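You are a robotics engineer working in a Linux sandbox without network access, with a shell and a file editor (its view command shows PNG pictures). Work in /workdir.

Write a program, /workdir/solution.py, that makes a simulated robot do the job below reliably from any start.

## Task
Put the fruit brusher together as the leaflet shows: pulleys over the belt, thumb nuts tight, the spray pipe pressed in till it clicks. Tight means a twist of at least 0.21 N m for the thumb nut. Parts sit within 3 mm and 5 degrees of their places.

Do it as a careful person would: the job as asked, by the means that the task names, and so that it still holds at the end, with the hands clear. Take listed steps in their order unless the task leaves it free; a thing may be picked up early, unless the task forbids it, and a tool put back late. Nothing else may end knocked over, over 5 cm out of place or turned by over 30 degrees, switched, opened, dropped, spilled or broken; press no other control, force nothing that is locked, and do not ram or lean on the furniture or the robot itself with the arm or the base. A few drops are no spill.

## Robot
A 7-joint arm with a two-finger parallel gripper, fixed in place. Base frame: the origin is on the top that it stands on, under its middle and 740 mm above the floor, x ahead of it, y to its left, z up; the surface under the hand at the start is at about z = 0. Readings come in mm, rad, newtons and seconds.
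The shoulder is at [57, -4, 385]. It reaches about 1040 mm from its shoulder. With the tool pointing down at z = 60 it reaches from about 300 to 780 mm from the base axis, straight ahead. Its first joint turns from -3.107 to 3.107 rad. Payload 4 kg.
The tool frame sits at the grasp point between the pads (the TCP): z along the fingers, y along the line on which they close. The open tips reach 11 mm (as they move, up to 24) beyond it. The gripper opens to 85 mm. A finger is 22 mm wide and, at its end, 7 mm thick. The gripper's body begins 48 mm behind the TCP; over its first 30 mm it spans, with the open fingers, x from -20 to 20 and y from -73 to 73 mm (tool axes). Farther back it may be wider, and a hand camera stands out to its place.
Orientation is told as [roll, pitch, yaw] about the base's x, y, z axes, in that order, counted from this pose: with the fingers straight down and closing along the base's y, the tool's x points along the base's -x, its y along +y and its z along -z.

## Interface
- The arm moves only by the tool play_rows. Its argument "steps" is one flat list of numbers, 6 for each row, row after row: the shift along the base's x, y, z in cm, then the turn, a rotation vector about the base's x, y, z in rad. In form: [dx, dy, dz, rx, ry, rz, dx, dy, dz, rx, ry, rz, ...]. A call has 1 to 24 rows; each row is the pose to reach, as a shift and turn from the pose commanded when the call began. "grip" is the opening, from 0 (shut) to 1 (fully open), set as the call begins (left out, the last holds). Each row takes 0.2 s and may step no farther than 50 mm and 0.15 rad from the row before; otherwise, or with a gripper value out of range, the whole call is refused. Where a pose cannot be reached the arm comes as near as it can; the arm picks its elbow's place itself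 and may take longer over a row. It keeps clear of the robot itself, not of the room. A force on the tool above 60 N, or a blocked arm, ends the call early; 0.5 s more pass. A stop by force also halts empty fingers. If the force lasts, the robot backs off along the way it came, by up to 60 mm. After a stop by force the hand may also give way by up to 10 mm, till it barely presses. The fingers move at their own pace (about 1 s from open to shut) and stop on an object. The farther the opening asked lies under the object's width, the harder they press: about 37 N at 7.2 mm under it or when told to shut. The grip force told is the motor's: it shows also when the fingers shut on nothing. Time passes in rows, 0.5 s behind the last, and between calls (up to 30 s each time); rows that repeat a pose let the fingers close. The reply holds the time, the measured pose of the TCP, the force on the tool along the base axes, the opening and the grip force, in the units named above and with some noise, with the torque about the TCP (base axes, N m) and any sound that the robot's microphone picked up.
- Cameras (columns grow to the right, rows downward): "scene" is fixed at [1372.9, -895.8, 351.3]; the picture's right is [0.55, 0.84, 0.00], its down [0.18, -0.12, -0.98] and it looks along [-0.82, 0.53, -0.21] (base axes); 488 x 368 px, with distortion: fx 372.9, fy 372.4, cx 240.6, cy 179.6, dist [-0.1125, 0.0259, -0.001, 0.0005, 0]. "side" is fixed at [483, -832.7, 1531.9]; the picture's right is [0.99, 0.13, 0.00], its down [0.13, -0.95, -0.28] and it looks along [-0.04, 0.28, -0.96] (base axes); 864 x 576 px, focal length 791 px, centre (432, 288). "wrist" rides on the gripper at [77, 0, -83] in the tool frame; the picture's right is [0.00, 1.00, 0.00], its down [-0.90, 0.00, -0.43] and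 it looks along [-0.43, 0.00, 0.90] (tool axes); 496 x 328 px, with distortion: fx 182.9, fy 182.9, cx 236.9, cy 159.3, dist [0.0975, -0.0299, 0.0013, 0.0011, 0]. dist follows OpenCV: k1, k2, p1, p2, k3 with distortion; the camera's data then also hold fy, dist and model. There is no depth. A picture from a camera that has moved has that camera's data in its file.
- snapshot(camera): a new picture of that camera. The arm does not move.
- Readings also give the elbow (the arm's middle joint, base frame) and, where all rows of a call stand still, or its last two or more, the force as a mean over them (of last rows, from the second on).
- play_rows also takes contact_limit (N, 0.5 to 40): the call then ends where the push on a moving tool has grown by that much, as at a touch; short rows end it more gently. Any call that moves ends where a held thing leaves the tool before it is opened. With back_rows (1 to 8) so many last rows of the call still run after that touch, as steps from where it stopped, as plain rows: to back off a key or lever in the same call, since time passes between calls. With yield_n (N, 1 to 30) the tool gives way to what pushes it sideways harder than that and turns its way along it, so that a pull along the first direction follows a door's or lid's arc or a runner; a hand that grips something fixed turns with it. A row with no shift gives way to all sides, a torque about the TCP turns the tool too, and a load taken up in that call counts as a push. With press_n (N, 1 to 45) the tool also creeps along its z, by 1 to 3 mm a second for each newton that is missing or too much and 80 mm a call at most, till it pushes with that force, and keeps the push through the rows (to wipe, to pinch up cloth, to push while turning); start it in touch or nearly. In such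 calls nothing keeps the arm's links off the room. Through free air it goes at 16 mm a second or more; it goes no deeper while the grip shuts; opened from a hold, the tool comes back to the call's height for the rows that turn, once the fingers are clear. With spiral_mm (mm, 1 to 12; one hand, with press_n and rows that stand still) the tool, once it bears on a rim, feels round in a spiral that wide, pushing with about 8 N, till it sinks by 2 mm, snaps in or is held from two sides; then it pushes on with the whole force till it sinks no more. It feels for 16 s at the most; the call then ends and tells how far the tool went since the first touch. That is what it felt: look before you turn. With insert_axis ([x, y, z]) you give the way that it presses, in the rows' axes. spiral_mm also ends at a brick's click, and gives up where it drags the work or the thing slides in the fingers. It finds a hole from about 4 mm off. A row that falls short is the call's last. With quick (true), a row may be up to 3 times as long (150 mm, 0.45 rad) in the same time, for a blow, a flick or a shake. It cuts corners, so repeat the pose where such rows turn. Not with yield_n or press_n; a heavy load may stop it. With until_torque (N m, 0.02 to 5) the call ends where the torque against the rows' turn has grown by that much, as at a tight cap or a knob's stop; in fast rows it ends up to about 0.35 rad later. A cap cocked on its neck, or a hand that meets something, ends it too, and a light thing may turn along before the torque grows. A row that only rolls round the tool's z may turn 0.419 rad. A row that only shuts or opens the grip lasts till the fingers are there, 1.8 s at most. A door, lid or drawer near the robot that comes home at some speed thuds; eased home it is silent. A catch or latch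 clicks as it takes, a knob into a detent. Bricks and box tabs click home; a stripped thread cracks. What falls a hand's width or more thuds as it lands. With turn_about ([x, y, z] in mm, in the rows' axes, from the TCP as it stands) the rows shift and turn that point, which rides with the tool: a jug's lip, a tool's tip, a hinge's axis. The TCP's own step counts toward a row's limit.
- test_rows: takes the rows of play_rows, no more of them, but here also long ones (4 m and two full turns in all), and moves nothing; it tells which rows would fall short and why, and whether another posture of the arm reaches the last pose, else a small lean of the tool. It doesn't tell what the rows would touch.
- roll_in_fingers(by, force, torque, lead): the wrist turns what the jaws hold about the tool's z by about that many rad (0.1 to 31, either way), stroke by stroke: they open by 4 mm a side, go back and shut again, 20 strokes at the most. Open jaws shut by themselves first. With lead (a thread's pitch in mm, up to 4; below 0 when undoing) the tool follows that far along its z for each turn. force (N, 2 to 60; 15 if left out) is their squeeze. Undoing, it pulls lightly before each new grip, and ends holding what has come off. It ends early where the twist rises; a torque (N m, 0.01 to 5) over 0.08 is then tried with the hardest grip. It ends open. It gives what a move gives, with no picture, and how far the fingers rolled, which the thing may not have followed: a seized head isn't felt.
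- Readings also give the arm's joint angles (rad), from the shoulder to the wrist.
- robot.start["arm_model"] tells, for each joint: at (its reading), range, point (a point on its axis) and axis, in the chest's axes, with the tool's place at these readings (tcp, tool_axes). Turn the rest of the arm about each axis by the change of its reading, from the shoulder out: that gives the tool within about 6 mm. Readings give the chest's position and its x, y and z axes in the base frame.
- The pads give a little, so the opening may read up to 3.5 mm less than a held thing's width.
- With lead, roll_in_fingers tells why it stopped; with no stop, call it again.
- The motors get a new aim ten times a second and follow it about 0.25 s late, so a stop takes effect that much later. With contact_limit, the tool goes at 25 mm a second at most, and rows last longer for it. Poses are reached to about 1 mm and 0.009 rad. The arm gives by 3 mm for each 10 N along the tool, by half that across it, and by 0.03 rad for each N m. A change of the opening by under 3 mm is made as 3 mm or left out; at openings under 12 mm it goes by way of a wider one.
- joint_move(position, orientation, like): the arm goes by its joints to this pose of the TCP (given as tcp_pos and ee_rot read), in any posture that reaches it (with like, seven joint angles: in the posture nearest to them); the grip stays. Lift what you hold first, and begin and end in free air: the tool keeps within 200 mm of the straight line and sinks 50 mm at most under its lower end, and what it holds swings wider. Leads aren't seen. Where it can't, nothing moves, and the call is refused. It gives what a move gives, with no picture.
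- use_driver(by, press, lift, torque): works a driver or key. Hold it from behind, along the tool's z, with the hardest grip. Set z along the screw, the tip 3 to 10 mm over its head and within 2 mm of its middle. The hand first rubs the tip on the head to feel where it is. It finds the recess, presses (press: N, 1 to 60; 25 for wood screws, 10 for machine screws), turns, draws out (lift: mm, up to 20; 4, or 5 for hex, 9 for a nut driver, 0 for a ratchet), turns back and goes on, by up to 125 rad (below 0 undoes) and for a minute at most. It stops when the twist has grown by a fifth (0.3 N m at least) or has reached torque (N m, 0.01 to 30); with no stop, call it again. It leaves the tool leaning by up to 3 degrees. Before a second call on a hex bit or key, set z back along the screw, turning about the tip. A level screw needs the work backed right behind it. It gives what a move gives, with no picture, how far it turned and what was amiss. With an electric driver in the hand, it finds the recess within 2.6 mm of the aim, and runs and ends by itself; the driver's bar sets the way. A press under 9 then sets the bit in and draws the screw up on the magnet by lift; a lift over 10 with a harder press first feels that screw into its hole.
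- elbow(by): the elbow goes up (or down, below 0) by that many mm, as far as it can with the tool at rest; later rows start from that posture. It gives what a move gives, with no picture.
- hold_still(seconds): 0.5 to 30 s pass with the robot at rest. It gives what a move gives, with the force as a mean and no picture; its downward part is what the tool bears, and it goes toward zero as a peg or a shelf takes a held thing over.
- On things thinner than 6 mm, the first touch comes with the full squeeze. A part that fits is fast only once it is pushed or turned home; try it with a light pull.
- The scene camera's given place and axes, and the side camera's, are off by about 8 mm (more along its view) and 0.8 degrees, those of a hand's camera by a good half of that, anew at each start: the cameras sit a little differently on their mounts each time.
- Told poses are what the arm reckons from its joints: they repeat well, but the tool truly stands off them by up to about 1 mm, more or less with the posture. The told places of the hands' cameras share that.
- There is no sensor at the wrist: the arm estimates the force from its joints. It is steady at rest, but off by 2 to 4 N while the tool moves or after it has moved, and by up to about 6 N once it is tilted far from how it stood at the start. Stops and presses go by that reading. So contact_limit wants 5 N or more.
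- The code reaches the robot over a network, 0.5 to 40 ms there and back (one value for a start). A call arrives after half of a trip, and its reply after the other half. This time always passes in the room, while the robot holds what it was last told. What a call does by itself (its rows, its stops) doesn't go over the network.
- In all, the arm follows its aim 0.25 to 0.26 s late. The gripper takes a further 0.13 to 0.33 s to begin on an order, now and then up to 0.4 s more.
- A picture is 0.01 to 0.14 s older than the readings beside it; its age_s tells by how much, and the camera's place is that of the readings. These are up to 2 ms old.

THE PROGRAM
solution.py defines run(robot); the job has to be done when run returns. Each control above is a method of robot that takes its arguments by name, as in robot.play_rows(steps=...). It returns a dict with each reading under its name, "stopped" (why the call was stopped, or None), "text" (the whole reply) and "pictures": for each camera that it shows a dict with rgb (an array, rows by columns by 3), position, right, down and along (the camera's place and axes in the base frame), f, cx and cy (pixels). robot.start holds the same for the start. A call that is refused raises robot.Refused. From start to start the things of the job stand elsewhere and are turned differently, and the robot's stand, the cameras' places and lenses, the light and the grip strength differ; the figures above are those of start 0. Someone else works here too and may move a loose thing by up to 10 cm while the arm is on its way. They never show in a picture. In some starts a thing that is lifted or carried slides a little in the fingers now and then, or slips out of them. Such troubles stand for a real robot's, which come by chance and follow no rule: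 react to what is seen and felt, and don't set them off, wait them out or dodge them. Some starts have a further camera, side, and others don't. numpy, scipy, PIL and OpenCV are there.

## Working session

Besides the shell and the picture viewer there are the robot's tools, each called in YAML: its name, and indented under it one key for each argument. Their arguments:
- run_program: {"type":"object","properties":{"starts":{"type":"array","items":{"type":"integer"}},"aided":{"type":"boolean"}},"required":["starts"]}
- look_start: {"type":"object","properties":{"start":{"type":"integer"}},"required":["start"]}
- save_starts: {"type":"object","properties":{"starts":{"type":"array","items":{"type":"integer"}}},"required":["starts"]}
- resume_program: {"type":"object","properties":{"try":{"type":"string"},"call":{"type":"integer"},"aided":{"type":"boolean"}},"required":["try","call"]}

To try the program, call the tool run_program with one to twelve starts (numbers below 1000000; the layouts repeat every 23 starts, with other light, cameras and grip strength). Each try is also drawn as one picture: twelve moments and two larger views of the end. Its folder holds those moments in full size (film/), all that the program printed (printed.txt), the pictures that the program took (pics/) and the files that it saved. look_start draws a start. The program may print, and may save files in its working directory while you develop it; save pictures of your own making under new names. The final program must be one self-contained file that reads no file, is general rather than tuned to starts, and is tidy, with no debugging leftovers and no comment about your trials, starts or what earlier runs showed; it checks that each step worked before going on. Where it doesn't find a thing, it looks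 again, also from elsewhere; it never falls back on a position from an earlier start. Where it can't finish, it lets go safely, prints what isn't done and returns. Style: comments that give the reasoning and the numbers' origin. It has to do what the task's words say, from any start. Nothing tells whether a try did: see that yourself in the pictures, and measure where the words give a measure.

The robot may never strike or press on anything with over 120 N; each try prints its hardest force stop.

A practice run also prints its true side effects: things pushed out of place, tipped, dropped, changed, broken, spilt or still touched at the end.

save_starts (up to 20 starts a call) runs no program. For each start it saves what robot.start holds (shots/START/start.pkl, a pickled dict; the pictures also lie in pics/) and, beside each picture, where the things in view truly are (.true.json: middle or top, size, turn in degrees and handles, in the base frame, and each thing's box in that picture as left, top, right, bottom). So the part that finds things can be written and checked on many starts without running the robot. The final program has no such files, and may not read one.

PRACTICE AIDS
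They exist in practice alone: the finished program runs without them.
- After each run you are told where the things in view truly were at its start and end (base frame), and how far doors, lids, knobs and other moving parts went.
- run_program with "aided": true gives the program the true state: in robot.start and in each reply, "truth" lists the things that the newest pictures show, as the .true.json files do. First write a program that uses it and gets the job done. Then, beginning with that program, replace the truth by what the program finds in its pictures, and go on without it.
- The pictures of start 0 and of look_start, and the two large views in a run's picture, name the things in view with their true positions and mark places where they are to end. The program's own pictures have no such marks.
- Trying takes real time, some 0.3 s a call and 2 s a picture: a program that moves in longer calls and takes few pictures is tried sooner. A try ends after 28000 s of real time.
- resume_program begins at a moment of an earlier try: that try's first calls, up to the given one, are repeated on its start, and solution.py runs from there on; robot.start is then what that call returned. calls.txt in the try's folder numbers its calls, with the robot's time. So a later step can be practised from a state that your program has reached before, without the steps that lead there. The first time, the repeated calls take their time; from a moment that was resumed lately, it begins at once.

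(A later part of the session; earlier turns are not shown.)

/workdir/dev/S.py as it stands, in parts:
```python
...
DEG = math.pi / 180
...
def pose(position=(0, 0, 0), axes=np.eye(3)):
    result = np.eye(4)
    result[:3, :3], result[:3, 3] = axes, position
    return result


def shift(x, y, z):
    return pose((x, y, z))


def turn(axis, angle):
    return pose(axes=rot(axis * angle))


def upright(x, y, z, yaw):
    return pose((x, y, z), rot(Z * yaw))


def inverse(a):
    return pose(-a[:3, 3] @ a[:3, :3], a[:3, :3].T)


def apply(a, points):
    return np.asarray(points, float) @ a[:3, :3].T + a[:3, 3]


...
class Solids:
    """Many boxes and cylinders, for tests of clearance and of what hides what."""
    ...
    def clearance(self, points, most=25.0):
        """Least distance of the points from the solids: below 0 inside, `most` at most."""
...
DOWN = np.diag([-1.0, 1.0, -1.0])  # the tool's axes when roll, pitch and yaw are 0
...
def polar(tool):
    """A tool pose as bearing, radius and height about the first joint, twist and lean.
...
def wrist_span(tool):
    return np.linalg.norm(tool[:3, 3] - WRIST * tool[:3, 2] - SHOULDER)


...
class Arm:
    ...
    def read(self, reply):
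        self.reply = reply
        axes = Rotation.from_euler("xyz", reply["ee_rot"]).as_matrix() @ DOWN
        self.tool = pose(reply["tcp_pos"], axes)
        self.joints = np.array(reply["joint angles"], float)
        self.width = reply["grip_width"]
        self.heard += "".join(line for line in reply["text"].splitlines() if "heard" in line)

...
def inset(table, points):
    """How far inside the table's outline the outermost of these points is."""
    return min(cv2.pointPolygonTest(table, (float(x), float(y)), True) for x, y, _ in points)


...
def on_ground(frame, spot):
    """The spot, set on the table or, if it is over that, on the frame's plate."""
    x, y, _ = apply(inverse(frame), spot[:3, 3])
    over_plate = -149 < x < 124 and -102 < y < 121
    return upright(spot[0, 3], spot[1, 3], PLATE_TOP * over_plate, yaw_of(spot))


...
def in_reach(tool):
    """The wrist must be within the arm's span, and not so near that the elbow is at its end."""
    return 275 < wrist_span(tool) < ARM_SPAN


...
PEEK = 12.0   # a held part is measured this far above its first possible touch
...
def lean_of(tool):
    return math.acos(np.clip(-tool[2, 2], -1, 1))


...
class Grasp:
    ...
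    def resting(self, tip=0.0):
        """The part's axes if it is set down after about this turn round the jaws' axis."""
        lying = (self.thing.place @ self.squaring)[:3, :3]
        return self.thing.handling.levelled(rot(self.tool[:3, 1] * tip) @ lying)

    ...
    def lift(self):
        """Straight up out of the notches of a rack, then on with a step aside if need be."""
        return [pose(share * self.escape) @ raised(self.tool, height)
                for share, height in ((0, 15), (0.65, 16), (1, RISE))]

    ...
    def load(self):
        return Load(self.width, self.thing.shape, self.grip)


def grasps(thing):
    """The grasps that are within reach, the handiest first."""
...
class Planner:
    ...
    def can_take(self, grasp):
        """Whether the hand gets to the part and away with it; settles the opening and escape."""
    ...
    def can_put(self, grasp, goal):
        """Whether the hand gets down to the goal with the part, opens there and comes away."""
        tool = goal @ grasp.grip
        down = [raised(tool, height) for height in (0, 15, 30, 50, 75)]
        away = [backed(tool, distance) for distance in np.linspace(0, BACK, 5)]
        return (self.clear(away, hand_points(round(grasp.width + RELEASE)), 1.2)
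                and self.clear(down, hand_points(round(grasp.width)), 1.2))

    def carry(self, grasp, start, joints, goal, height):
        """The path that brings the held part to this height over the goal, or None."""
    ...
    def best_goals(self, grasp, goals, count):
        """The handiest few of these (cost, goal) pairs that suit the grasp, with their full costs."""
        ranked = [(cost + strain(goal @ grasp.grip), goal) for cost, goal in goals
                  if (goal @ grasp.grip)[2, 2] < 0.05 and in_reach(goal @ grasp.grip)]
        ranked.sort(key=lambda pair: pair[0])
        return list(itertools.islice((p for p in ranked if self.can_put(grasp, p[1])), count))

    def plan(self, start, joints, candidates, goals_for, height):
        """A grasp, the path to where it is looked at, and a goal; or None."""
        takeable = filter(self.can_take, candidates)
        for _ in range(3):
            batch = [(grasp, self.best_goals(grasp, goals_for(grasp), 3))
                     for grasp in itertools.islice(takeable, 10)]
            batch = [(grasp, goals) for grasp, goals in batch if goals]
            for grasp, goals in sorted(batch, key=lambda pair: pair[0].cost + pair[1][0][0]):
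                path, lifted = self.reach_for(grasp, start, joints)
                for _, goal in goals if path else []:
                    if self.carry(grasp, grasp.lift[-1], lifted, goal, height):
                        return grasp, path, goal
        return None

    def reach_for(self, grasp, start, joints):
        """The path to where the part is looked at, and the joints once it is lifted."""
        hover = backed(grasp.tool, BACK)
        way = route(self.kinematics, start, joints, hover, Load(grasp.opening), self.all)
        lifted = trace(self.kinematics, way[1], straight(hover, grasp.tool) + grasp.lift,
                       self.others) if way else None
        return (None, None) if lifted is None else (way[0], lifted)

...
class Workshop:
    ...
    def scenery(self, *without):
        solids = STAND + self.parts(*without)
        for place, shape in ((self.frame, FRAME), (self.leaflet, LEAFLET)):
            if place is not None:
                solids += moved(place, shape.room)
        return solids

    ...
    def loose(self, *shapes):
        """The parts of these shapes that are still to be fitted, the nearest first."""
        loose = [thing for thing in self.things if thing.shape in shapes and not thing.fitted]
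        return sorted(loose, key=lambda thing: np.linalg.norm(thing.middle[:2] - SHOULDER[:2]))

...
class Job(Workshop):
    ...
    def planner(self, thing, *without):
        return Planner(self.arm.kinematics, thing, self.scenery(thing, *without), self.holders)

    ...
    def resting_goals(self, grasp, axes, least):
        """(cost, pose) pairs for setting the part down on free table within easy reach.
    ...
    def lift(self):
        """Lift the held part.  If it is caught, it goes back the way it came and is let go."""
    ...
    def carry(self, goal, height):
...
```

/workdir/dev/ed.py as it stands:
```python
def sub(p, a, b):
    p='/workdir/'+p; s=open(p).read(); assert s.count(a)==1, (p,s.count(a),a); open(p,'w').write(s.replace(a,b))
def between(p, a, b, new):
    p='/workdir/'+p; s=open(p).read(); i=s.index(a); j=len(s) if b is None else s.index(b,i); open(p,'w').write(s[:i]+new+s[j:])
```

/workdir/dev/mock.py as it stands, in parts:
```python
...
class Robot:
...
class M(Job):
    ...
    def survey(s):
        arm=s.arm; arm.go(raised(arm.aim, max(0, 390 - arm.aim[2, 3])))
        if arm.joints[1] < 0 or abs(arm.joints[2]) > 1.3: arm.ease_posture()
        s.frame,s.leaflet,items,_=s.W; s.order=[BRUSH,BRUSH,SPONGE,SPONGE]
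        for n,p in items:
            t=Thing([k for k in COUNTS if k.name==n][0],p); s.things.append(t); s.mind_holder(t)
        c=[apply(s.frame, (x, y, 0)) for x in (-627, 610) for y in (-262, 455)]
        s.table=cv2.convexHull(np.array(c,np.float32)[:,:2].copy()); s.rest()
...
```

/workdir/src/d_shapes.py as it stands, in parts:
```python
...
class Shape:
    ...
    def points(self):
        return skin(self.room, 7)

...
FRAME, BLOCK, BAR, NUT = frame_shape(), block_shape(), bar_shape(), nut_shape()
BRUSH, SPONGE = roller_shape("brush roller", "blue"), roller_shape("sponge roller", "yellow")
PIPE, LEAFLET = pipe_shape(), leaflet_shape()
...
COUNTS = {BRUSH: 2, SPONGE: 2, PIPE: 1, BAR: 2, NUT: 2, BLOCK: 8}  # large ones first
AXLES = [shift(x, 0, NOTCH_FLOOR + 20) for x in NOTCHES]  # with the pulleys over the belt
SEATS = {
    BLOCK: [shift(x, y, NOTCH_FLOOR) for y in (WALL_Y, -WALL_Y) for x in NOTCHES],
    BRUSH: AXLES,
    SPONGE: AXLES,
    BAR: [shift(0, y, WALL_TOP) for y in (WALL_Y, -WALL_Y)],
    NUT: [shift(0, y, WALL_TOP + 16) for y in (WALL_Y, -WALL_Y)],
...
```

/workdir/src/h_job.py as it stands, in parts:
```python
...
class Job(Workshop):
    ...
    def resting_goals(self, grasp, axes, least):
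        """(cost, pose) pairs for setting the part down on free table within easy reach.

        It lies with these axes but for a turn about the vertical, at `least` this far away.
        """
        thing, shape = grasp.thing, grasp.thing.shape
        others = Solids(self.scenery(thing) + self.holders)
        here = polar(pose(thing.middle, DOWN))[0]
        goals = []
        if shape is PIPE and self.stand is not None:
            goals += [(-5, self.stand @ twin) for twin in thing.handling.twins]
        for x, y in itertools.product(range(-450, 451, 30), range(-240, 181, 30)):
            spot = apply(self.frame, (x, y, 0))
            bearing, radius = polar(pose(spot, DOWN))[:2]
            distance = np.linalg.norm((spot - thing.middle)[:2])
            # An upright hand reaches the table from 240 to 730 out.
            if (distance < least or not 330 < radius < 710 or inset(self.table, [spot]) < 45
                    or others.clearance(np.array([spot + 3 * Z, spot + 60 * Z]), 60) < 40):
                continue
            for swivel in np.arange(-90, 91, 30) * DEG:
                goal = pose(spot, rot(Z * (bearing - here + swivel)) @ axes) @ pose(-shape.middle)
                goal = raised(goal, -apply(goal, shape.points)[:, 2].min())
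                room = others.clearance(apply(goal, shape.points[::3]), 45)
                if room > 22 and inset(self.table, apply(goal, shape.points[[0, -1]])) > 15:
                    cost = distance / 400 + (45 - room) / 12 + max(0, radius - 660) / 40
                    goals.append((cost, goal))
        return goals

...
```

```bash
cd /workdir; sed -n 300,570p src/h_job.py
```

```text
        """
        view = self.look()
        seen = self.follow_slip(view, suspect)
        frame = self.frame_in(view, self.held.thing, seen)
        return frame @ inverse(self.frame) @ goal @ inverse(seen) @ view.tool

    def insert(self, goal):
        """Lower the held part to its goal; where it catches, feel round, then measure anew."""
        arm, thing = self.arm, self.held.thing
        entry = thing.handling.entry - thing.handling.drop
        self.carry(goal, entry + PEEK)
        for attempt in range(3):
            put = self.measure(goal, attempt > 0)
            if not within(raised(put, entry + PEEK), arm.aim, 4, 3 * DEG):
                # After a slip the hand needs another pose, and another look from there.
                if not self.planner(thing).can_put(self.held, goal):
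                    raise Setback(f"a {thing.shape.name} has slid too far in the fingers")
                arm.go(raised(put, entry + PEEK), 10)
                put = self.measure(goal, attempt > 0)
            arm.go(raised(put, entry + 5), 10)
            # Short rows where it may catch; the last 1.5 mm make sure that it is down.
            heights = [*np.arange(entry + 3, entry - 4, -2), *np.arange(entry - 7, 2, -4), 1, -1.5]
            arm.feel([raised(put, height) for height in heights], 12)
            note("insert", thing, attempt, arm.tool[:3, 3] - put[:3, 3], arm.reply)
            # The pipe's catches hold it up by a few mm till it is pressed.
            highest = put[2, 3] + (7 if thing.shape is PIPE else 3)
            if arm.tool[2, 3] > highest:
                arm.press(12, spiral_mm=3.5)
                note("spiral", thing, attempt, arm.tool[:3, 3] - put[:3, 3], arm.reply)
            # Legs that are in the sockets meet a stop there; beside them they would go on down.
            if thing.shape is PIPE and arm.tool[2, 3] < highest:
                arm.press(15)
                note("press", 15, arm.tool[:3, 3] - put[:3, 3], arm.reply["wrist_force"])
            if put[2, 3] - 9 < arm.tool[2, 3] < highest:
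                return put
            arm.go(raised(arm.aim, put[2, 3] + entry + PEEK - arm.aim[2, 3]), 10)
        raise Setback(f"a {thing.shape.name} does not go in")

    def sits(self, thing, seat, view):
        """Whether the view shows the part within the task's 3 mm and 5 degrees of its seat."""
        shape, others = thing.shape, Solids(self.scenery(thing))
        seat = self.frame_in(view, thing, self.frame @ seat) @ seat
        if shape is NUT:  # it may have come to rest at any turn
            turned = [seat @ turn(Z, angle * DEG) for angle in range(0, 45, 3)]
            seat = pose(seat[:3, 3], search([view], shape, turned, 2, others)[:3, :3])
        place, share = fit([view], shape, seat, (1, 1, 2, 0.02, 0.02, 0.02), others)
        note("inspect", thing, seat, place, share, view, others)
        return share > LIKELY and within(place, seat, 3, 5 * DEG)

    def confirm(self, thing, seat):
        """Look at a part that was let go in its seat, from other sides too if need be."""
        views = itertools.chain([self.look()], (
            view for twist in (0, 90, -90)
            for view in self.look_at(thing.middle, 200, twist=twist * DEG, outward=25 * DEG)))
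        return any(self.sits(thing, seat, view) for view in views)

    def screw(self, put):
        """Turn the held nut down its stud.  True if it came to a stop at the torque asked for."""
        arm, grasp = self.arm, self.held
        self.held = None
        # The wrist has to turn about the stud's own axis, whatever the grip was like.
        nut = put @ inverse(grasp.grip)
        upright_hand = pose(apply(nut, (0, 0, 9 + finger_tip(grasp.width))),
                            rot(Z * yaw_of(arm.aim[:3, :3] @ DOWN)) @ DOWN)
        if not within(upright_hand, put, 1.5, 1.5 * DEG):
            arm.aim = arm.tool
            arm.grip(grasp.width + 2 * RELEASE)
            arm.go(upright_hand, 5)
        # Six turns take it down; twice that is allowed for a thread that is slow to take.
        tight = any(arm.roll(25, lead=PITCH, torque=TIGHT) for _ in range(3))
        note("screw", arm.tool, arm.reply)
        note("twist", self, grasp)
        arm.grip(grasp.width + 2 * RELEASE)
        arm.go(backed(arm.aim, BACK), 15)
        return tight

    def click(self):
        """Press the held pipe in, harder and harder.  True if it clicked in and stayed in."""
        arm = self.arm
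        # At about 30 N the pipe begins to slide in the fingers.
        for force in (21, 27, 33):
            if "snap" not in arm.heard:
                arm.press(force)
                note("press", force, arm.tool[:3, 3], arm.reply["wrist_force"])
        self.let_go()
        return arm.heard.rfind("snap") > arm.heard.rfind("pop")

    def put_in(self, goal, seat):
        """Put the held part into its seat, make it fast if it needs that, and check it."""
        thing, shape = self.held.thing, self.held.thing.shape
        self.arm.heard = ""
        put = self.insert(goal)
        if shape in FASTENED:
            self.fast = self.screw(put) if shape is NUT else self.click()
        else:
            self.let_go()
        thing.place = self.frame @ seat
        slack = shape in FASTENED and not self.fast
        if slack or not self.confirm(thing, seat):
            # If it turns up it is fitted anew; if it doesn't, it can only be in the seat.
            self.things.remove(thing)
            self.hunt(shape, thing.middle)
            if not self.missing(shape):
                raise Setback(f"a {shape.name} does not sit right")
            self.things.append(thing)
            self.doubts.append(f"a {shape.name} was not {'made fast' if slack else 'seen to sit'}")
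        thing.fitted = True

    def fit_one(self, seats):
        """Make one move toward filling one of these (shape, seat) pairs.  Gives it once filled."""
        shapes = {shape for shape, _ in seats}
        # A part that was lost may have turned up in its seat.  There a nut has any turn.
        for shape, seat in seats:
            for thing in self.loose(shape) if self.fast or shape not in FASTENED else []:
                if thing.is_at(self.frame @ seat, 3, 25 * DEG):
                    thing.fitted = True
                    return [seat]
        plan = self.choose(seats)
        if plan is None:
            self.rest()
            plan = self.choose(seats)
        if plan is None and self.make_room(shapes):
            return None
        plan = plan or self.choose_neighbour(shapes)
        if plan is None:
            self.misses = []
            self.things = [thing for thing in self.things if thing not in self.loose(*shapes)]
            self.lost += [(shape, None) for shape in shapes]
            raise NoWay(f"no {seats[0][0].name} can be found and reached")
        grasp, path, goal, seat = plan
        note("plan", grasp, goal, seat, self.arm)
        self.take(grasp, path)
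        self.lift()
        if seat is None:
            grasp.thing.moves += 1
            self.set_down(goal)
            return None
        self.put_in(goal, seat)
        return [seat]

    # Going on after a setback

    def persist(self, step):
        """Call the step till it gives a result, with a new look after each setback."""
        setbacks, dead_ends, trouble = 0, 0, "it takes too many moves"
        for _ in range(25):
            try:
                while self.lost:
                    self.hunt(*self.lost.pop())
                # The arm's own choice of elbow drifts, and winds the third joint up.
                if abs(self.arm.joints[2]) > 1.0:
                    self.rest()
                result = step()
                if result:
                    return result
            except Setback as setback:
                note("setback", setback, self.arm)
                setbacks, dead_ends = setbacks + 1, dead_ends + isinstance(setback, NoWay)
                trouble = str(setback)
                self.recover(setback)
                if setbacks == 12 or dead_ends == 4:
                    break
                if setbacks % 4 == 0:  # something may be there that isn't known
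                    self.things = [thing for thing in self.things if thing.fitted]
                    self.lost = [(shape, None) for shape in COUNTS]
        raise GiveUp(trouble)

    def recover(self, setback):
        """Count a fallen part as lost, or put a held one down, the pipe back into its stand."""
        arm, grasp = self.arm, self.held
        if grasp is None:
            return
        thing, goals = grasp.thing, None
        while self.held is not None:
            thing.place = arm.tool @ inverse(grasp.grip)
            if isinstance(setback, Dropped) or arm.width < grasp.width - 5:
                self.lose(thing)
                return
            if goals is None:
                goals = self.resting_goals(grasp, grasp.resting(), 0)
                goals = self.planner(thing).best_goals(grasp, goals, 10)
            if not goals:
                raise GiveUp(f"a {thing.shape.name} could not be put down")
            try:
                self.set_down(goals.pop(0)[1])
            except Setback as again:
                setback = again

    # The leaflet's steps

    def fit_all(self, shape):
        seats = SEATS[shape]
        while seats:
            done, = self.persist(lambda: self.fit_one([(shape, seat) for seat in seats]))
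            seats = [seat for seat in seats if seat is not done]
        self.persist(self.slide_back)

    def axle_options(self, filled):
        """For each seat that a roller may go to next, the cost of the handiest order from there.

        The fingers need one side of a roller free, so the row grows outward from its first.
        In the rack, too, a neighbour can be in the way, so each order is planned through.
        """
        options = {}
        for k in {min(filled) - 1, max(filled) + 1} & {0, 1, 2, 3} if filled else range(4):
            plans = (self.plan_fit(thing, [(thing.shape, AXLES[k])], math.pi)
                     for thing in self.loose(self.order[k]))
            plan = next(filter(None, plans), None)
            options[k] = NO_PLAN * (4 - len(filled))
            if plan is not None:
                grasp, _, goal, _ = plan
                thing, home = grasp.thing, grasp.thing.place
                thing.place, thing.fitted = goal, True
                rest = min(self.axle_options(filled + [k]).values(), default=0)
                thing.place, thing.fitted = home, False
                options[k] = grasp.cost + strain(goal @ grasp.grip) + rest
        return options

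    def next_axles(self, filled):
        """The best (shape, seat) pair; all that are next, if no roller can go in directly."""
        options = self.axle_options(filled)
        return [(self.order[k], AXLES[k]) for k in options if options[k] == min(options.values())]

    def fit_rollers(self):
        filled = []
        while len(filled) < 4:
            done, = self.persist(lambda: self.fit_one(self.next_axles(filled)))
            filled += [k for k, seat in enumerate(AXLES) if seat is done]
        self.persist(self.slide_back)

    def assemble(self):
        self.survey()
        self.fit_all(BLOCK)
        self.fit_rollers()
        for shape in (BAR, NUT, PIPE):
            self.fit_all(shape)

    def leave(self):
        """Let go of what is held only where something bears it, tidy up, and clear the hand."""
        arm = self.arm
        if self.held is not None:
            with contextlib.suppress(Setback):
                arm.feel(straight(arm.aim, raised(arm.aim, -arm.aim[2, 3]), 5), 8)
            with contextlib.suppress(Setback):
                self.let_go()
        with contextlib.suppress(GiveUp):
            self.persist(self.slide_back)
        if self.frame is not None:
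            self.rest()

    def report(self):
        left = [f"{shape.name} ({count - done} of {count})" for shape, count in COUNTS.items()
                for done in [sum(thing.shape is shape and thing.fitted for thing in self.things)]
                if done < count]
        lines = ["Not fitted: " + ", ".join(left)] * bool(left)
        lines += ["Not done: the pipe's stand is not back in its place"] * bool(self.detour)
        lines += ["Unsure: " + doubt for doubt in self.doubts]
        return "\n".join(lines) or "The fruit brusher is put together."


def run(robot):
    job = Job(robot)
    try:
        job.assemble()
    except (GiveUp, Setback, robot.Refused) as trouble:
        print(f"Stopped: {trouble}")
    job.leave()
    print(job.report())
```

```bash
cd /workdir/dev; cat m2.py; echo ------; cat mock.py; echo ------; cat r_drop.py; echo -----; cat rec.py; echo ----; cat build.py; cat D.py; cat g8.py
```

```text
# mock: one part lies fallen at a random free place; how many moves till it is in?
from mock import *
W=pickle.load(open('worlds.pkl','rb')); keys=list(W); SH={s.name:s for s in COUNTS}
name,rest,n=sys.argv[1],int(sys.argv[2]),int(sys.argv[3]); shape=[s for s in COUNTS if s.name.startswith(name)][0]; rng=np.random.default_rng(rest)
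order=[BLOCK,BRUSH,SPONGE,BAR,NUT,PIPE]
for k in range(n):
    path=keys[rng.integers(len(keys))]; r=Robot(W[path][3]); j=M(r); j.W=W[path]; j.survey(); t=time.time()
    for sh in order[:order.index(shape)+1]:
        seats={BRUSH:AXLES[:2],SPONGE:AXLES[2:]}.get(sh,SEATS[sh]); L=j.loose(sh)
        for th,seat in list(zip(L,seats))[sh is shape:]: th.place=j.frame@seat; th.fitted=True
        if sh is shape: thing,seat=L[0],seats[0]
    R=shape.rests[rest] if rest<len(shape.rests) else shift(0,0,30)@turn(X,np.pi)
    while 1:
        p=on_ground(j.frame,j.frame@upright(rng.uniform(-330,330),rng.uniform(-240,200),0,rng.uniform(0,7)))@R
        if Solids(j.scenery(thing)+j.holders).clearance(apply(p,shape.points)+[0,0,.3])>0 and inset(j.table,apply(p,shape.points[::9]))>0: break
    thing.place=p; print(name,rest,apply(inverse(j.frame),thing.middle)[:2].round(),end=' ')
    try: j.persist(lambda: j.fit_one([(shape,seat)])); print('ok %.0f'%(time.time()-t))
    except GiveUp as e: print('GIVEUP')
------
import S, sys, time, pickle, numpy as np
from S import *
np.set_printoptions(precision=2,suppress=True,linewidth=200)
class Robot:
    class Refused(Exception): pass
    def __init__(s,start):
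        s.start=start; s.k=Kinematics(start); s.q=np.array(start['joint angles']); s.aim=s.k.forward(s.q)[0]; s.w=85; s.t=0; s.hold=0; s.qmax=np.zeros(7); s.ease=0
    def reply(s,why=None):
        s.qmax=np.maximum(s.qmax,abs(s.q))
        return dict(tcp_pos=s.aim[:3,3],ee_rot=Rotation.from_matrix(s.aim[:3,:3]@DOWN).as_euler('xyz'),grip_width=s.w,text='heard: snap',wrist_force=0,stopped=why,time_s=s.t,**{'joint angles':s.q})
    def play_rows(s,steps,grip=None,**o):
        a=s.aim; last=a
        if grip is not None: s.w=max(grip*85,s.hold); s.t+=.6
        for r in np.reshape(steps,(-1,6)):
            g=pose(a[:3,3]+10*r[:3],rot(r[3:])@a[:3,:3]); d=apart(g,last); assert d[0]<50 and d[1]<.15,d; last=g
            q=s.k.solve(s.q,g); s.t+=max(.2,d[0]/25*('contact_limit' in o))
            if q is None: return s.reply('out of reach')
            s.q=q; s.aim=g; s.qmax=np.maximum(s.qmax,abs(s.q))
        s.t+=.5
        return s.reply()
    def roll_in_fingers(s,**o): s.t+=200; return s.reply('twist')
    def joint_move(s,position,orientation,like):
        q=np.array(like); s.ease+=1
        for g in straight(s.k.forward(q)[0],s.aim): q=s.k.solve(q,g)
        s.q=q; return s.reply()
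class M(Job):
    def look(s): return None
    def relocate(s,t,*a): s.mind_holder(t); return True
    def measure(s,goal,suspect): return goal@s.held.grip
    def confirm(s,t,seat): t.place=s.frame@seat; return True
    def follow_slip(s,v): pass
    def take(s,g,p): s.robot.hold=g.width; return Job.take(s,g,p)
    def hunt(s,*a): pass
    def survey(s):
        arm=s.arm; arm.go(raised(arm.aim, max(0, 390 - arm.aim[2, 3])))
        if arm.joints[1] < 0 or abs(arm.joints[2]) > 1.3: arm.ease_posture()
        s.frame,s.leaflet,items,_=s.W; s.order=[BRUSH,BRUSH,SPONGE,SPONGE]
        for n,p in items:
            t=Thing([k for k in COUNTS if k.name==n][0],p); s.things.append(t); s.mind_holder(t)
        c=[apply(s.frame, (x, y, 0)) for x in (-627, 610) for y in (-262, 455)]
        s.table=cv2.convexHull(np.array(c,np.float32)[:,:2].copy()); s.rest()
def note(kind,*a):
    if kind=='plan':
        g,goal,seat,arm=a; r=polar(g.tool)[1]
        print(f"{g.thing.shape.name[:2] if seat is not None else g.thing.shape.name[:2].upper()}{r:.0f}/{lean_of(g.tool)/DEG:.0f}>{lean_of(goal@g.grip)/DEG:.0f}{'k' if g.askew else ''}",end=' ',flush=True)
    if kind=='slide': d=inverse(a[0])@a[1]; print('SLIDE',d[:2,3].round(),round(yaw_of(d)/DEG),end=' ')
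    if kind=='setback': print('!',a[0],end=' ')
S.note=note
if __name__=='__main__':
  W=pickle.load(open('worlds.pkl','rb'))
  for path in list(W)[int(sys.argv[1]):int(sys.argv[2])]:
    r=Robot(W[path][3]); j=M(r); j.W=W[path]; t=time.time(); print('L',int(path.split('start')[-1])%23,end=': ')
    try: j.assemble()
    except GiveUp as e: print('GIVEUP',e,[(t.shape.name,t.middle.round()) for t in j.things if not t.fitted][-3:])
    print(j.report()[:30],f'| sim {r.t:.0f} cpu {time.time()-t:.0f} ease {r.ease}',r.qmax)
------
# development: let parts fall over the frame, to practise the recovery
_carry = Job.carry
DROP = {}
def _carry2(self, goal, height):
    g = self.held; kind = 'roller' if 'roller' in g.thing.shape.name else g.thing.shape.name
    if not DROP:
        DROP['rng'] = rng = np.random.default_rng(int(np.asarray(self.robot.start['pictures']['wrist']['rgb']).sum()))
        DROP.update({'bearing block': rng.integers(3, 9), 'roller': rng.integers(1, 5), 'clamp bar': rng.integers(1, 3), 'thumb nut': rng.integers(1, 3), 'spray pipe': 1})
    if apart(goal, self.frame)[0] < 230 and goal[2, 3] > 40:
        DROP[kind] -= 1
        if DROP[kind] == 0:
            path = self.planner(g.thing).carry(g, self.arm.aim, self.arm.joints, goal, height)
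            if path:
                d = max(1, DROP['rng'].uniform(-25, 130))
                path = [t for a, b in zip([self.arm.aim] + path, path) for t in straight(a, b, 20)]
                ds = np.array([np.linalg.norm(((t @ inverse(g.grip))[:3, 3] - goal[:3, 3])[:2]) for t in path])
                k = len(path) - 1 if d == 1 else int(np.argmax(ds < d))
                self.arm.follow(path[:k + 1])
                log('FORCED DROP', kind, rel(self.frame, self.arm.tool @ inverse(g.grip)))
                self.arm.grip(min(85, g.width + 16)); self.arm.play([self.arm.aim] * 3); self.arm.grip(0)
                raise Dropped('forced')
    return _carry(self, goal, height)
Job.carry = _carry2
-----
# development recorder
import pickle, time
SHOTS, CALLS, NOTES, PERCH = [], [], [], []
LOG = open('log.txt', 'w')
np.set_printoptions(precision=1, suppress=True, linewidth=200)
def log(*a):
    print(f"{CALLS[-1]['t'] if CALLS else 0:.0f}s c{NCALL[0]} v{len(SHOTS)-1}", *a, file=LOG, flush=True)
NCALL = [0]
_init = View.__init__
def _view(self, picture, tool, opening, mount):
    _init(self, picture, tool, opening, mount); NCALL[0] += 1
    p = {k: v for k, v in picture.items() if k != 'rgb'}
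    self.index = len(SHOTS); SHOTS.append((p, tool, opening, NCALL[0]))
View.__init__ = _view
_read = Arm.read
def _read2(self, reply):
    _read(self, reply)
    if hasattr(self, 'aim'): NCALL[0] += 1
    for l in reply['text'].splitlines():
        if 'heard' in l: log('   ', l)
Arm.read = _read2
_play = Arm.play
def _play2(self, path, **o):
    try: w = _play(self, path, **o)
    except Dropped as e: log('   DROP', self.tool[:3, 3], self.width, o, str(e)[:150]); raise
    CALLS.append(dict(t=self.reply['time_s'], n=len(path), o=o, why=w, goal=path[-1], tool=self.tool, q=self.joints, w=self.width, f=self.reply['wrist_force'], cpu=time.process_time(), c=NCALL[0]))
    if w and 'as much as was asked' not in w: log('   STOP', w[:110], self.tool[:3,3], self.reply['wrist_force'])
    return w
Arm.play = _play2
def rel(a, b):
    d = inverse(a) @ b
    return np.r_[d[:3, 3], rotvec(d) / DEG]
def extra(reply):
    return [l[:160] for l in reply['text'].splitlines() if not l.startswith(('time_s','tcp_','ee_rot','ft_t','grasp_f','joint','elbow','chest'))]
def note(kind, *a):
    if kind == 'plan':
        g, goal, seat, arm = a
        log(f"PLAN {g.thing.shape.name} at {g.thing.middle} up {g.thing.place[2,2]:.0f} r{polar(g.tool)[1]:.0f} lean {lean_of(g.tool)/DEG:.0f}>{lean_of(goal@g.grip)/DEG:.0f} w{g.width}/{g.opening} {'skew' if g.askew else ''} to {seat[:3,3] if seat is not None else ('table', goal[:3,3])} q3 {arm.joints[2]:.1f}")
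    elif kind == 'relocate':
        t, place, share, views = a
        p = min((place @ w for w in t.handling.twins), key=lambda w: apart(w, t.place)[1])
        log(f"  reloc {t.shape.name} {share:.2f}", rel(t.place, p)); NOTES.append((kind, views[0].index, t.shape.name, place, share))
    elif kind == 'frame':
        place, share, view, others, old = a
        log(f"  frame {share:.2f}", rel(old, place)); NOTES.append((kind, view.index, 'frame', place, share))
    elif kind == 'held':
        g, exp, seen, share, slid, better, view, slipped = a
        log(f"  held {share:.2f}", rel(exp, seen), f"slid {better:.2f}", rel(exp, slid), 'SLID' if slipped else ''); NOTES.append((kind, view.index, g.thing.shape.name, seen, share)); NOTES.append(('slid', view.index, g.thing.shape.name, slid, better))
    elif kind in ('insert', 'spiral'):
        log(' ', kind, a[1], a[2], a[3]['wrist_force'], [l for l in extra(a[3]) if 'went' in l] if kind == 'spiral' else '')
    elif kind == 'inspect':
        t, seat, place, share, view, others = a
        log(f"  inspect {share:.2f}", rel(seat, place)); NOTES.append((kind, view.index, t.shape.name, place, share))
    elif kind == 'screw':
        log('  screw', a[0][:3, 3], a[1]['stopped'], [l for l in extra(a[1]) if 'rolled' in l])
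    elif kind == 'perched':
        sh, place, share, views, near, job = a
        log('  perched', sh.name, round(share, 2), None if place is None else rel(job.frame, place)); NOTES.extend((kind, v.index, sh.name, place, share) for v in views)
        PERCH.append(dict(name=sh.name, views=[v.index for v in views], near=near, things=[(t.shape.name, t.place, t.fitted) for t in job.things], racked=job.racked, stand=job.stand))
    elif kind == 'slide':
        log('SLIDE', a[0][:3, 3], rel(a[0], a[1]))
    elif kind == 'twist':
        if 'TWIST' in globals():
            arm = a[0].arm; arm.grip(0); t0 = arm.tool; T = lambda: round(arm.reply['ft_torque'][2], 2); out = [T()]; base = arm.aim
            for k in range(1, 9):
                arm.play([base @ turn(Z, 0.015 * k)] * 3); out.append(T())
                if abs(out[-1] - out[0]) > 0.3: break
            log('  twist', out, rel(t0, arm.tool)); arm.play([base])
    elif kind == 'setback':
        log('SETBACK', a[0])
    else:
        log(kind, *a)
def dump(job, **more):
    pickle.dump(dict(perch=PERCH, shots=SHOTS, calls=CALLS, notes=NOTES, mount=job.mount, frame=job.frame, leaflet=job.leaflet, table=job.table, world=getattr(job, 'world', None), things=[(t.shape.name, t.place, t.fitted) for t in job.things], start={k: v for k, v in job.robot.start.items() if k != 'pictures'}, **more), open('rec.pkl', 'wb'))
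_survey = Workshop.survey
def _survey2(self):
    _survey(self); self.world = [(t.shape.name, t.place) for t in self.things]
    log('survey', self.frame[:3, 3], self.mount[:3, 3], cv2.minAreaRect(self.table)[1], [s.name[0] for s in self.order], len(self.things))
Workshop.survey = _survey2
----
import sys,glob
src=''.join(open(f).read() for f in sorted(glob.glob('/workdir/src/*.py')))
open('/workdir/dev/S.py','w').write(src)
for extra in sys.argv[1:]: src+='\n\n'+open(f'/workdir/dev/{extra}.py').read()
open('/workdir/solution.py','w').write(src)
from S import *
from vis import *
import glob, time, json
def pics(path): return [f for f in sorted(glob.glob(path+'/pics/*_wrist.png'),key=lambda f:int(f.split('/')[-1].split('_')[0]))[1:]]
def load(path, fresh=False):
    r=pickle.load(open(path+'/rec.pkl','rb'))
    mount=np.eye(4) if fresh else r['mount'].copy()
    V=[]; F=pics(path)
    for p,tool,op,ci in r['shots']:
        p=dict(p); p['rgb']=cv2.imdecode(p['rgb'],1) if 'rgb' in p else cv2.imread(F[len(V)])[:,:,::-1]; v=View(p,tool,op,mount); v.call=ci; v.index=len(V); V.append(v)
    r['V']=V; r['mount']=mount
    return r
SURV=sorted(glob.glob('/workdir/runs/01[34]_*'))
def lay_of(path): return int(path.split('start')[-1])%23
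# g8.py run:view[:crop] ... ; shows the noted fits (any kind) over the views
from D import *
import sys
SH={s.name:s for s in list(COUNTS)+[FRAME]}; R={}; ims=[]
for a in sys.argv[1:]:
    f=a.split(':'); run=glob.glob('/workdir/runs/'+f[0].replace('_','_start'))[0]; i=int(f[1]); r=R.get(run) or R.setdefault(run,load(run))
    its=[(SH[n],p) for k,j,n,p,sh in r['notes'] if j==i and k in ('relocate','inspect','perched','held') and p is not None]
    c=int(f[2]) if len(f)>2 else None
    ims.append(draw(r['V'][i],its,max(1,160//c) if c else 1,crop=c,text=a))
tile(ims,3 if len(ims)>4 else 2,'../v/a.png')
```

```bash
cd /workdir/dev; python build.py; (timeout 500 python m2.py spray 1 8 > m2a.txt 2>&1 &) ; timeout 500 python m2.py bear 1 12 > m2b.txt 2>&1; cut -c1-260 m2a.txt m2b.txt
```

```text
spray 1 [-224.  187.] ! no spray pipe can be found and reached ! no spray pipe can be found and reached ! no spray pipe can be found and reached ! no spray pipe can be found and reached GIVEUP
spray 1 [249. -32.] sp728/0>90 ok 0
spray 1 [277. 124.] sp580/0>90 ok 0
spray 1 [ 215. -168.] SP533/0>0 SP518/0>0 SP574/0>0 SP518/0>0 SP574/0>0 ! no spray pipe can be found and reached ! no spray pipe can be found and reached ! no spray pipe can be found and reached ! no spray pipe can be found and reached GIVEUP
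spray 1 [ 327. -133.] ! no spray pipe can be found and reached ! no spray pipe can be found and reached ! no spray pipe can be found and reached ! no spray pipe can be found and reached GIVEUP
spray 1 [177.  -9.] sp629/0>90 ok 1
spray 1 [ 311. -114.] ! no spray pipe can be found and reached ! no spray pipe can be found and reached ! no spray pipe can be found and reached ! no spray pipe can be found and reached GIVEUP
spray 1 [ -38. -148.] ! no spray pipe can be found and reached ! no spray pipe can be found and reached ! no spray pipe can be found and reached ! no spray pipe can be found and reached GIVEUP
bear 1 [ 297. -177.] BE800/26>26 BE653/0>0 BE634/0>0 BE620/0>0 BE634/0>0 ! no bearing block can be found and reached ! no bearing block can be found and reached ! no bearing block can be found and reached ! no bearing block can be found and reached GIVEUP
bear 1 [-124.  -54.] BE470/26>26k BE557/26>64 be546/0>0 ok 4
bear 1 [  33. -228.] BE681/50>40 be469/0>0 ok 2
bear 1 [-130.  -40.] BE436/13>13 BE499/26>64 be488/0>0 ok 4
bear 1 [-196. -125.] BE473/50>40 be461/0>0 ok 2
bear 1 [-145.  -27.] BE420/0>0 BE499/26>64 be488/0>0 ok 4
bear 1 [148.  -2.] BE578/26>64 be656/0>0 ok 3
bear 1 [-224.  187.] BE571/26>64k be377/13>13 ok 2
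bear 1 [ 275. -223.] BE798/50>40 be620/0>0 ok 1
bear 1 [233.  21.] BE702/13>13 BE657/0>0 BE637/0>0 BE657/0>0 BE637/0>0 ! no bearing block can be found and reached ! no bearing block can be found and reached ! no bearing block can be found and reached ! no bearing block can be found and reached GIVEUP
bear 1 [  6. -15.] BE454/0>0 BE637/39>51k be638/0>0 ok 4
bear 1 [-232.  121.] BE269/13>13 BE353/0>0 BE412/0>0 BE461/26>64 be473/0>0 ok 5
```

```bash
cd /workdir/dev; cat > m3.py <<'E'
from mock import *
W=pickle.load(open('worlds.pkl','rb')); keys=list(W)
shape=PIPE; rng=np.random.default_rng(1); order=[BLOCK,BRUSH,SPONGE,BAR,NUT,PIPE]
for k in range(8):
    path=keys[rng.integers(len(keys))]; r=Robot(W[path][3]); j=M(r); j.W=W[path]; j.survey()
    for sh in order[:order.index(shape)+1]:
        seats={BRUSH:AXLES[:2],SPONGE:AXLES[2:]}.get(sh,SEATS[sh]); L=j.loose(sh)
        for th,seat in list(zip(L,seats))[sh is shape:]: th.place=j.frame@seat; th.fitted=True
        if sh is shape: thing,seat=L[0],seats[0]
    R=shape.rests[1]
    while 1:
        p=on_ground(j.frame,j.frame@upright(rng.uniform(-330,330),rng.uniform(-240,200),0,rng.uniform(0,7)))@R
        if Solids(j.scenery(thing)+j.holders).clearance(apply(p,shape.points)+[0,0,.3])>0 and inset(j.table,apply(p,shape.points[::9]))>0: break
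    thing.place=p; pl=j.planner(thing); G=grasps(thing); T=[g for g in G if pl.can_take(g)]
    print(apply(inverse(j.frame),thing.middle)[:2].round(),'r',polar(pose(thing.middle,DOWN))[1].round(),len(G),'takeable',len(T),'frame',polar(j.frame@pose(axes=DOWN))[[0,1,3]], 'lean',sorted({round(lean_of(g.tool)/DEG) for g in T}))
    for g in T[:4]:
        out=[]
        path,lifted=pl.reach_for(g,j.arm.aim,j.arm.joints)
        for tw in thing.handling.twins:
            goal=j.frame@seat@tw; tool=goal@g.grip
            out.append((in_reach(tool),round(wrist_span(tool)),pl.can_put(g,goal),bool(path and pl.carry(g,g.lift[-1],lifted,goal,34)),polar(tool)[3:].round(1)))
        print('   ',bool(path),*out)
E
python m3.py
```

```text
[-224.  187.] r 182.0 432 takeable 0 frame [ -0.53 463.12  -2.61] lean []
[249. -32.] r 745.0 278 takeable 2 frame [ -0.7  521.62  -2.45] lean [0]
    True (np.True_, 431, True, True, array([-0.6,  1.3, -0.9])) (np.True_, 712, False, False, array([ 2.4, -1.2,  1.1]))
    True (np.True_, 431, True, False, array([ 2.5,  1.3, -0.9])) (np.True_, 712, False, False, array([-0.7, -1.2,  1.1]))
[277. 124.] r 557.0 536 takeable 4 frame [  0.05 361.37  -2.4 ] lean [0]
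    True (np.True_, 404, True, True, array([-0.4,  1.4, -0.6])) (np.True_, 563, False, True, array([ 2.5, -1.3,  0.9]))
    True (np.True_, 375, True, False, array([ 2.7,  1.4, -0.7])) (np.True_, 583, False, True, array([-0.5, -1.4,  0.8]))
    True (np.True_, 375, True, True, array([-0.5,  1.4, -0.7])) (np.True_, 583, False, True, array([ 2.6, -1.4,  0.8]))
    True (np.True_, 404, True, False, array([ 2.7,  1.4, -0.6])) (np.True_, 563, False, True, array([-0.6, -1.3,  0.9]))
[ 215. -168.] r 528.0 568 takeable 4 frame [  0.72 506.18  -0.72] lean [0]
    True (np.False_, 930, False, False, array([-2.1,  0.8,  1.4])) (np.True_, 463, False, True, array([ 0.9, -0.9, -1.3]))
    True (np.False_, 946, False, False, array([1. , 0.9, 1.3])) (np.True_, 429, False, False, array([-2.1, -0.8, -1.3]))
    True (np.False_, 946, False, False, array([-2.2,  0.9,  1.3])) (np.True_, 429, False, True, array([ 1. , -0.8, -1.3]))
    True (np.False_, 930, False, False, array([1. , 0.8, 1.4])) (np.True_, 463, False, False, array([-2.2, -0.9, -1.3]))
[ 327. -133.] r 773.0 244 takeable 0 frame [  0.04 431.77  -2.4 ] lean []
[177.  -9.] r 626.0 444 takeable 2 frame [ -0.53 463.42  -2.61] lean [0]
    True (np.True_, 353, True, True, array([-0.8,  1.1, -1.1])) (np.True_, 674, False, False, array([ 2.2, -0.9,  1.3]))
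    True (np.True_, 353, True, False, array([ 2.4,  1.1, -1.1])) (np.True_, 674, False, False, array([-0.9, -0.9,  1.3]))
[ 311. -114.] r 841.0 174 takeable 0 frame [ -0.7  521.09  -2.44] lean []
[ -38. -148.] r 567.0 540 takeable 0 frame [  0.71 435.39  -0.71] lean []
```

```bash
cd /workdir/dev; cat > p8.py <<'E'
from ed import *
sub('src/h_job.py','''        here = polar(pose(thing.middle, DOWN))[0]
        goals = []
''','''        here = polar(pose(thing.middle, DOWN))[0]
        # To right a part the hand has to lean every way, which it can only do nearer in.
        far = 480 if shape in (BLOCK, NUT) and axes[2, 2] < 0.7 else 660
        goals = []
''')
sub('src/h_job.py','max(0, radius - 660) / 40','max(0, radius - far) / 40')
E
python p8.py; python build.py; (for r in 2 3; do timeout 280 python m2.py bear $r 10; done > m2a.txt 2>&1 &) ; (timeout 280 python m2.py bear 1 12; timeout 280 python m2.py thumb 1 8;  timeout 280 python m2.py thumb 3 8) > m2b.txt 2>&1; sleep 5; sed 's/! no [a-z ]* can be found and reached/!/g' m2a.txt m2b.txt | cut -c1-200
```

```text
bear 2 [-133.  118.] BE354/13>13 BE365/39>51 be621/0>0 
bear 1 [ 297. -177.] BE800/26>26 BE485/39>51 be469/0>0 ok 3
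bear 1 [-124.  -54.] BE473/13>13k BE354/26>64 be546/0>0 ok 4
bear 1 [  33. -228.] BE681/50>40 be469/0>0 ok 2
bear 1 [-130.  -40.] BE436/13>13 BE467/26>64k be488/0>0 ok 4
bear 1 [-196. -125.] BE473/50>40 be461/0>0 ok 2
bear 1 [-145.  -27.] BE420/0>0 BE467/26>64k be488/0>0 ok 4
bear 1 [148.  -2.] BE578/26>64 be656/0>0 ok 3
bear 1 [-224.  187.] BE571/26>64k be377/13>13 ok 2
bear 1 [ 275. -223.] BE798/50>40 be620/0>0 ok 1
bear 1 [233.  21.] BE702/13>13 BE500/26>64 be519/0>0 ok 3
bear 1 [  6. -15.] BE454/0>0 BE362/39>51 be368/0>0 ok 4
bear 1 [-232.  121.] BE269/13>13 BE353/0>0 BE412/0>0 BE461/26>64 be473/0>0 ok 6
thumb 1 [ 297. -177.] TH796/39>51 TH469/0>0 TH444/26>64 th472/0>0 ok 7
thumb 1 [-124.  -54.] ! ! ! ! GIVEUP
thumb 1 [  33. -228.] TH684/26>64 TH451/39>51 th482/0>0 ok 4
thumb 1 [-130.  -40.] TH429/50>40k TH454/26>64 th461/0>0 ok 3
thumb 1 [-196. -125.] TH480/26>64 TH481/39>51 th476/0>0 ok 5
thumb 1 [-145.  -27.] TH409/39>51 TH432/26>64 th509/0>0 ok 5
thumb 1 [148.  -2.] TH576/26>64 TH477/26>64 th475/0>0 ok 6
thumb 1 [-224.  187.] TH567/39>51 TH353/26>64 th439/0>0 ok 9
thumb 3 [-174.  113.] TH235/13>66 th391/0>0 ok 3
thumb 3 [-72. -13.] ! ! ! ! GIVEUP
thumb 3 [157. 181.] TH487/0>53 th575/0>0 ok 3
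thumb 3 [-329.  188.] ! ! ! ! GIVEUP
thumb 3 [259.  17.] TH727/26>27 th660/0>0 ok 1
thumb 3 [ 180. -227.] TH737/26>27 th640/0>0 ok 1
thumb 3 [160.  78.] TH619/13>40 th658/0>0 ok 2
thumb 3 [218.  49.] TH609/26>27 th605/0>0 ok 2
```

```bash
cd /workdir/dev; sleep 20; sed 's/! no [a-z ]* can be found and reached/!/g' m2a.txt | cut -c1-200; ps aux | grep m2.py | head -3
```

```text
bear 2 [-133.  118.] BE354/13>13 BE365/39>51 be621/0>0 
agent     6687  0.0  0.0   7696  3080 ?        S    06:35   0:00 timeout 280 python m2.py bear 2 10
agent     6723  0.0  0.0   4320  2668 ?        S    06:38   0:00 grep m2.py
```

```bash
cd /workdir/dev; pkill -f m2.py; sleep 1; pkill -f m2.py; timeout 60 python -u -c "
import faulthandler,sys; faulthandler.dump_traceback_later(40,exit=True)
sys.argv=['m2.py','bear','2','4']; exec(open('m2.py').read())" 2>&1 | tail -15 | cut -c1-200
```

```text
bear 2 [-133.  118.] BE354/13>13 BE365/39>51 be621/0>0 ok 4
bear 2 [112. -54.] Timeout (0:00:40)!
Thread 0x00007feb8bab6780 (most recent call first):
  File "/workdir/dev/S.py", line 1904 in resting_goals
  File "/workdir/dev/S.py", line 1862 in <lambda>
  File "/workdir/dev/S.py", line 1534 in plan
  File "/workdir/dev/S.py", line 1862 in plan_fetch
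  File "/workdir/dev/S.py", line 2013 in make_room
  File "/workdir/dev/S.py", line 2226 in fit_one
  File "<string>", line 17 in <lambda>
  File "/workdir/dev/S.py", line 2257 in persist
  File "<string>", line 17 in <module>
  File "<string>", line 3 in <module>
```

```bash
cd /workdir/dev; cat > m3.py <<'E'
from mock import *
W=pickle.load(open('worlds.pkl','rb')); keys=list(W)
name,rest,want=sys.argv[1],int(sys.argv[2]),int(sys.argv[3]); shape=[s for s in COUNTS if s.name.startswith(name)][0]; rng=np.random.default_rng(rest)
order=[BLOCK,BRUSH,SPONGE,BAR,NUT,PIPE]
for k in range(want+1):
    path=keys[rng.integers(len(keys))]; r=Robot(W[path][3]); j=M(r); j.W=W[path]; j.survey()
    for sh in order[:order.index(shape)+1]:
        seats={BRUSH:AXLES[:2],SPONGE:AXLES[2:]}.get(sh,SEATS[sh]); L=j.loose(sh)
        for th,seat in list(zip(L,seats))[sh is shape:]: th.place=j.frame@seat; th.fitted=True
        if sh is shape: thing,seat=L[0],seats[0]
    R=shape.rests[rest] if rest<len(shape.rests) else shift(0,0,30)@turn(X,np.pi)
    while 1:
        p=on_ground(j.frame,j.frame@upright(rng.uniform(-330,330),rng.uniform(-240,200),0,rng.uniform(0,7)))@R
        if Solids(j.scenery(thing)+j.holders).clearance(apply(p,shape.points)+[0,0,.3])>0 and inset(j.table,apply(p,shape.points[::9]))>0: break
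thing.place=p; pl=j.planner(thing); G=grasps(thing); T=[g for g in G if pl.can_take(g)]
print(apply(inverse(j.frame),thing.middle).round(),'r',polar(pose(thing.middle,DOWN))[1].round(),len(G),'takeable',len(T), 'lean',sorted({round(lean_of(g.tool)/DEG) for g in T}))
for g in T[:8]:
    path,lifted=pl.reach_for(g,j.arm.aim,j.arm.joints); t=time.time()
    goals=j.resting_goals(g,g.resting(),50); best=pl.best_goals(g,goals,3)
    print(round(lean_of(g.tool)/DEG),g.width,g.opening,g.escape,bool(path),len(goals),len(best),[bool(pl.carry(g,g.lift[-1],lifted,goal,PEEK)) for _,goal in best if path],round(time.time()-t,1))
E
python m3.py bear 2 1
```

```text
[112. -54.  21.] r 650.0 792 takeable 97 lean [0, 13, 26, 39, 50]
0 19 37 [0. 0. 0.] True 196 3 [False, False, False] 0.2
0 19 37 [0. 0. 0.] True 196 3 [False, False, False] 0.2
13 19 37 [0. 0. 0.] True 196 3 [False, False, False] 0.2
13 19 37 [0. 0. 0.] True 196 3 [False, False, False] 0.2
0 19 37 [0. 0. 0.] True 196 3 [False, False, False] 0.2
26 19 37 [0. 0. 0.] True 196 3 [False, False, False] 0.2
0 19 37 [0. 0. 0.] True 196 3 [False, False, False] 0.2
13 19 37 [0. 0. 0.] True 196 3 [False, False, False] 0.2
```

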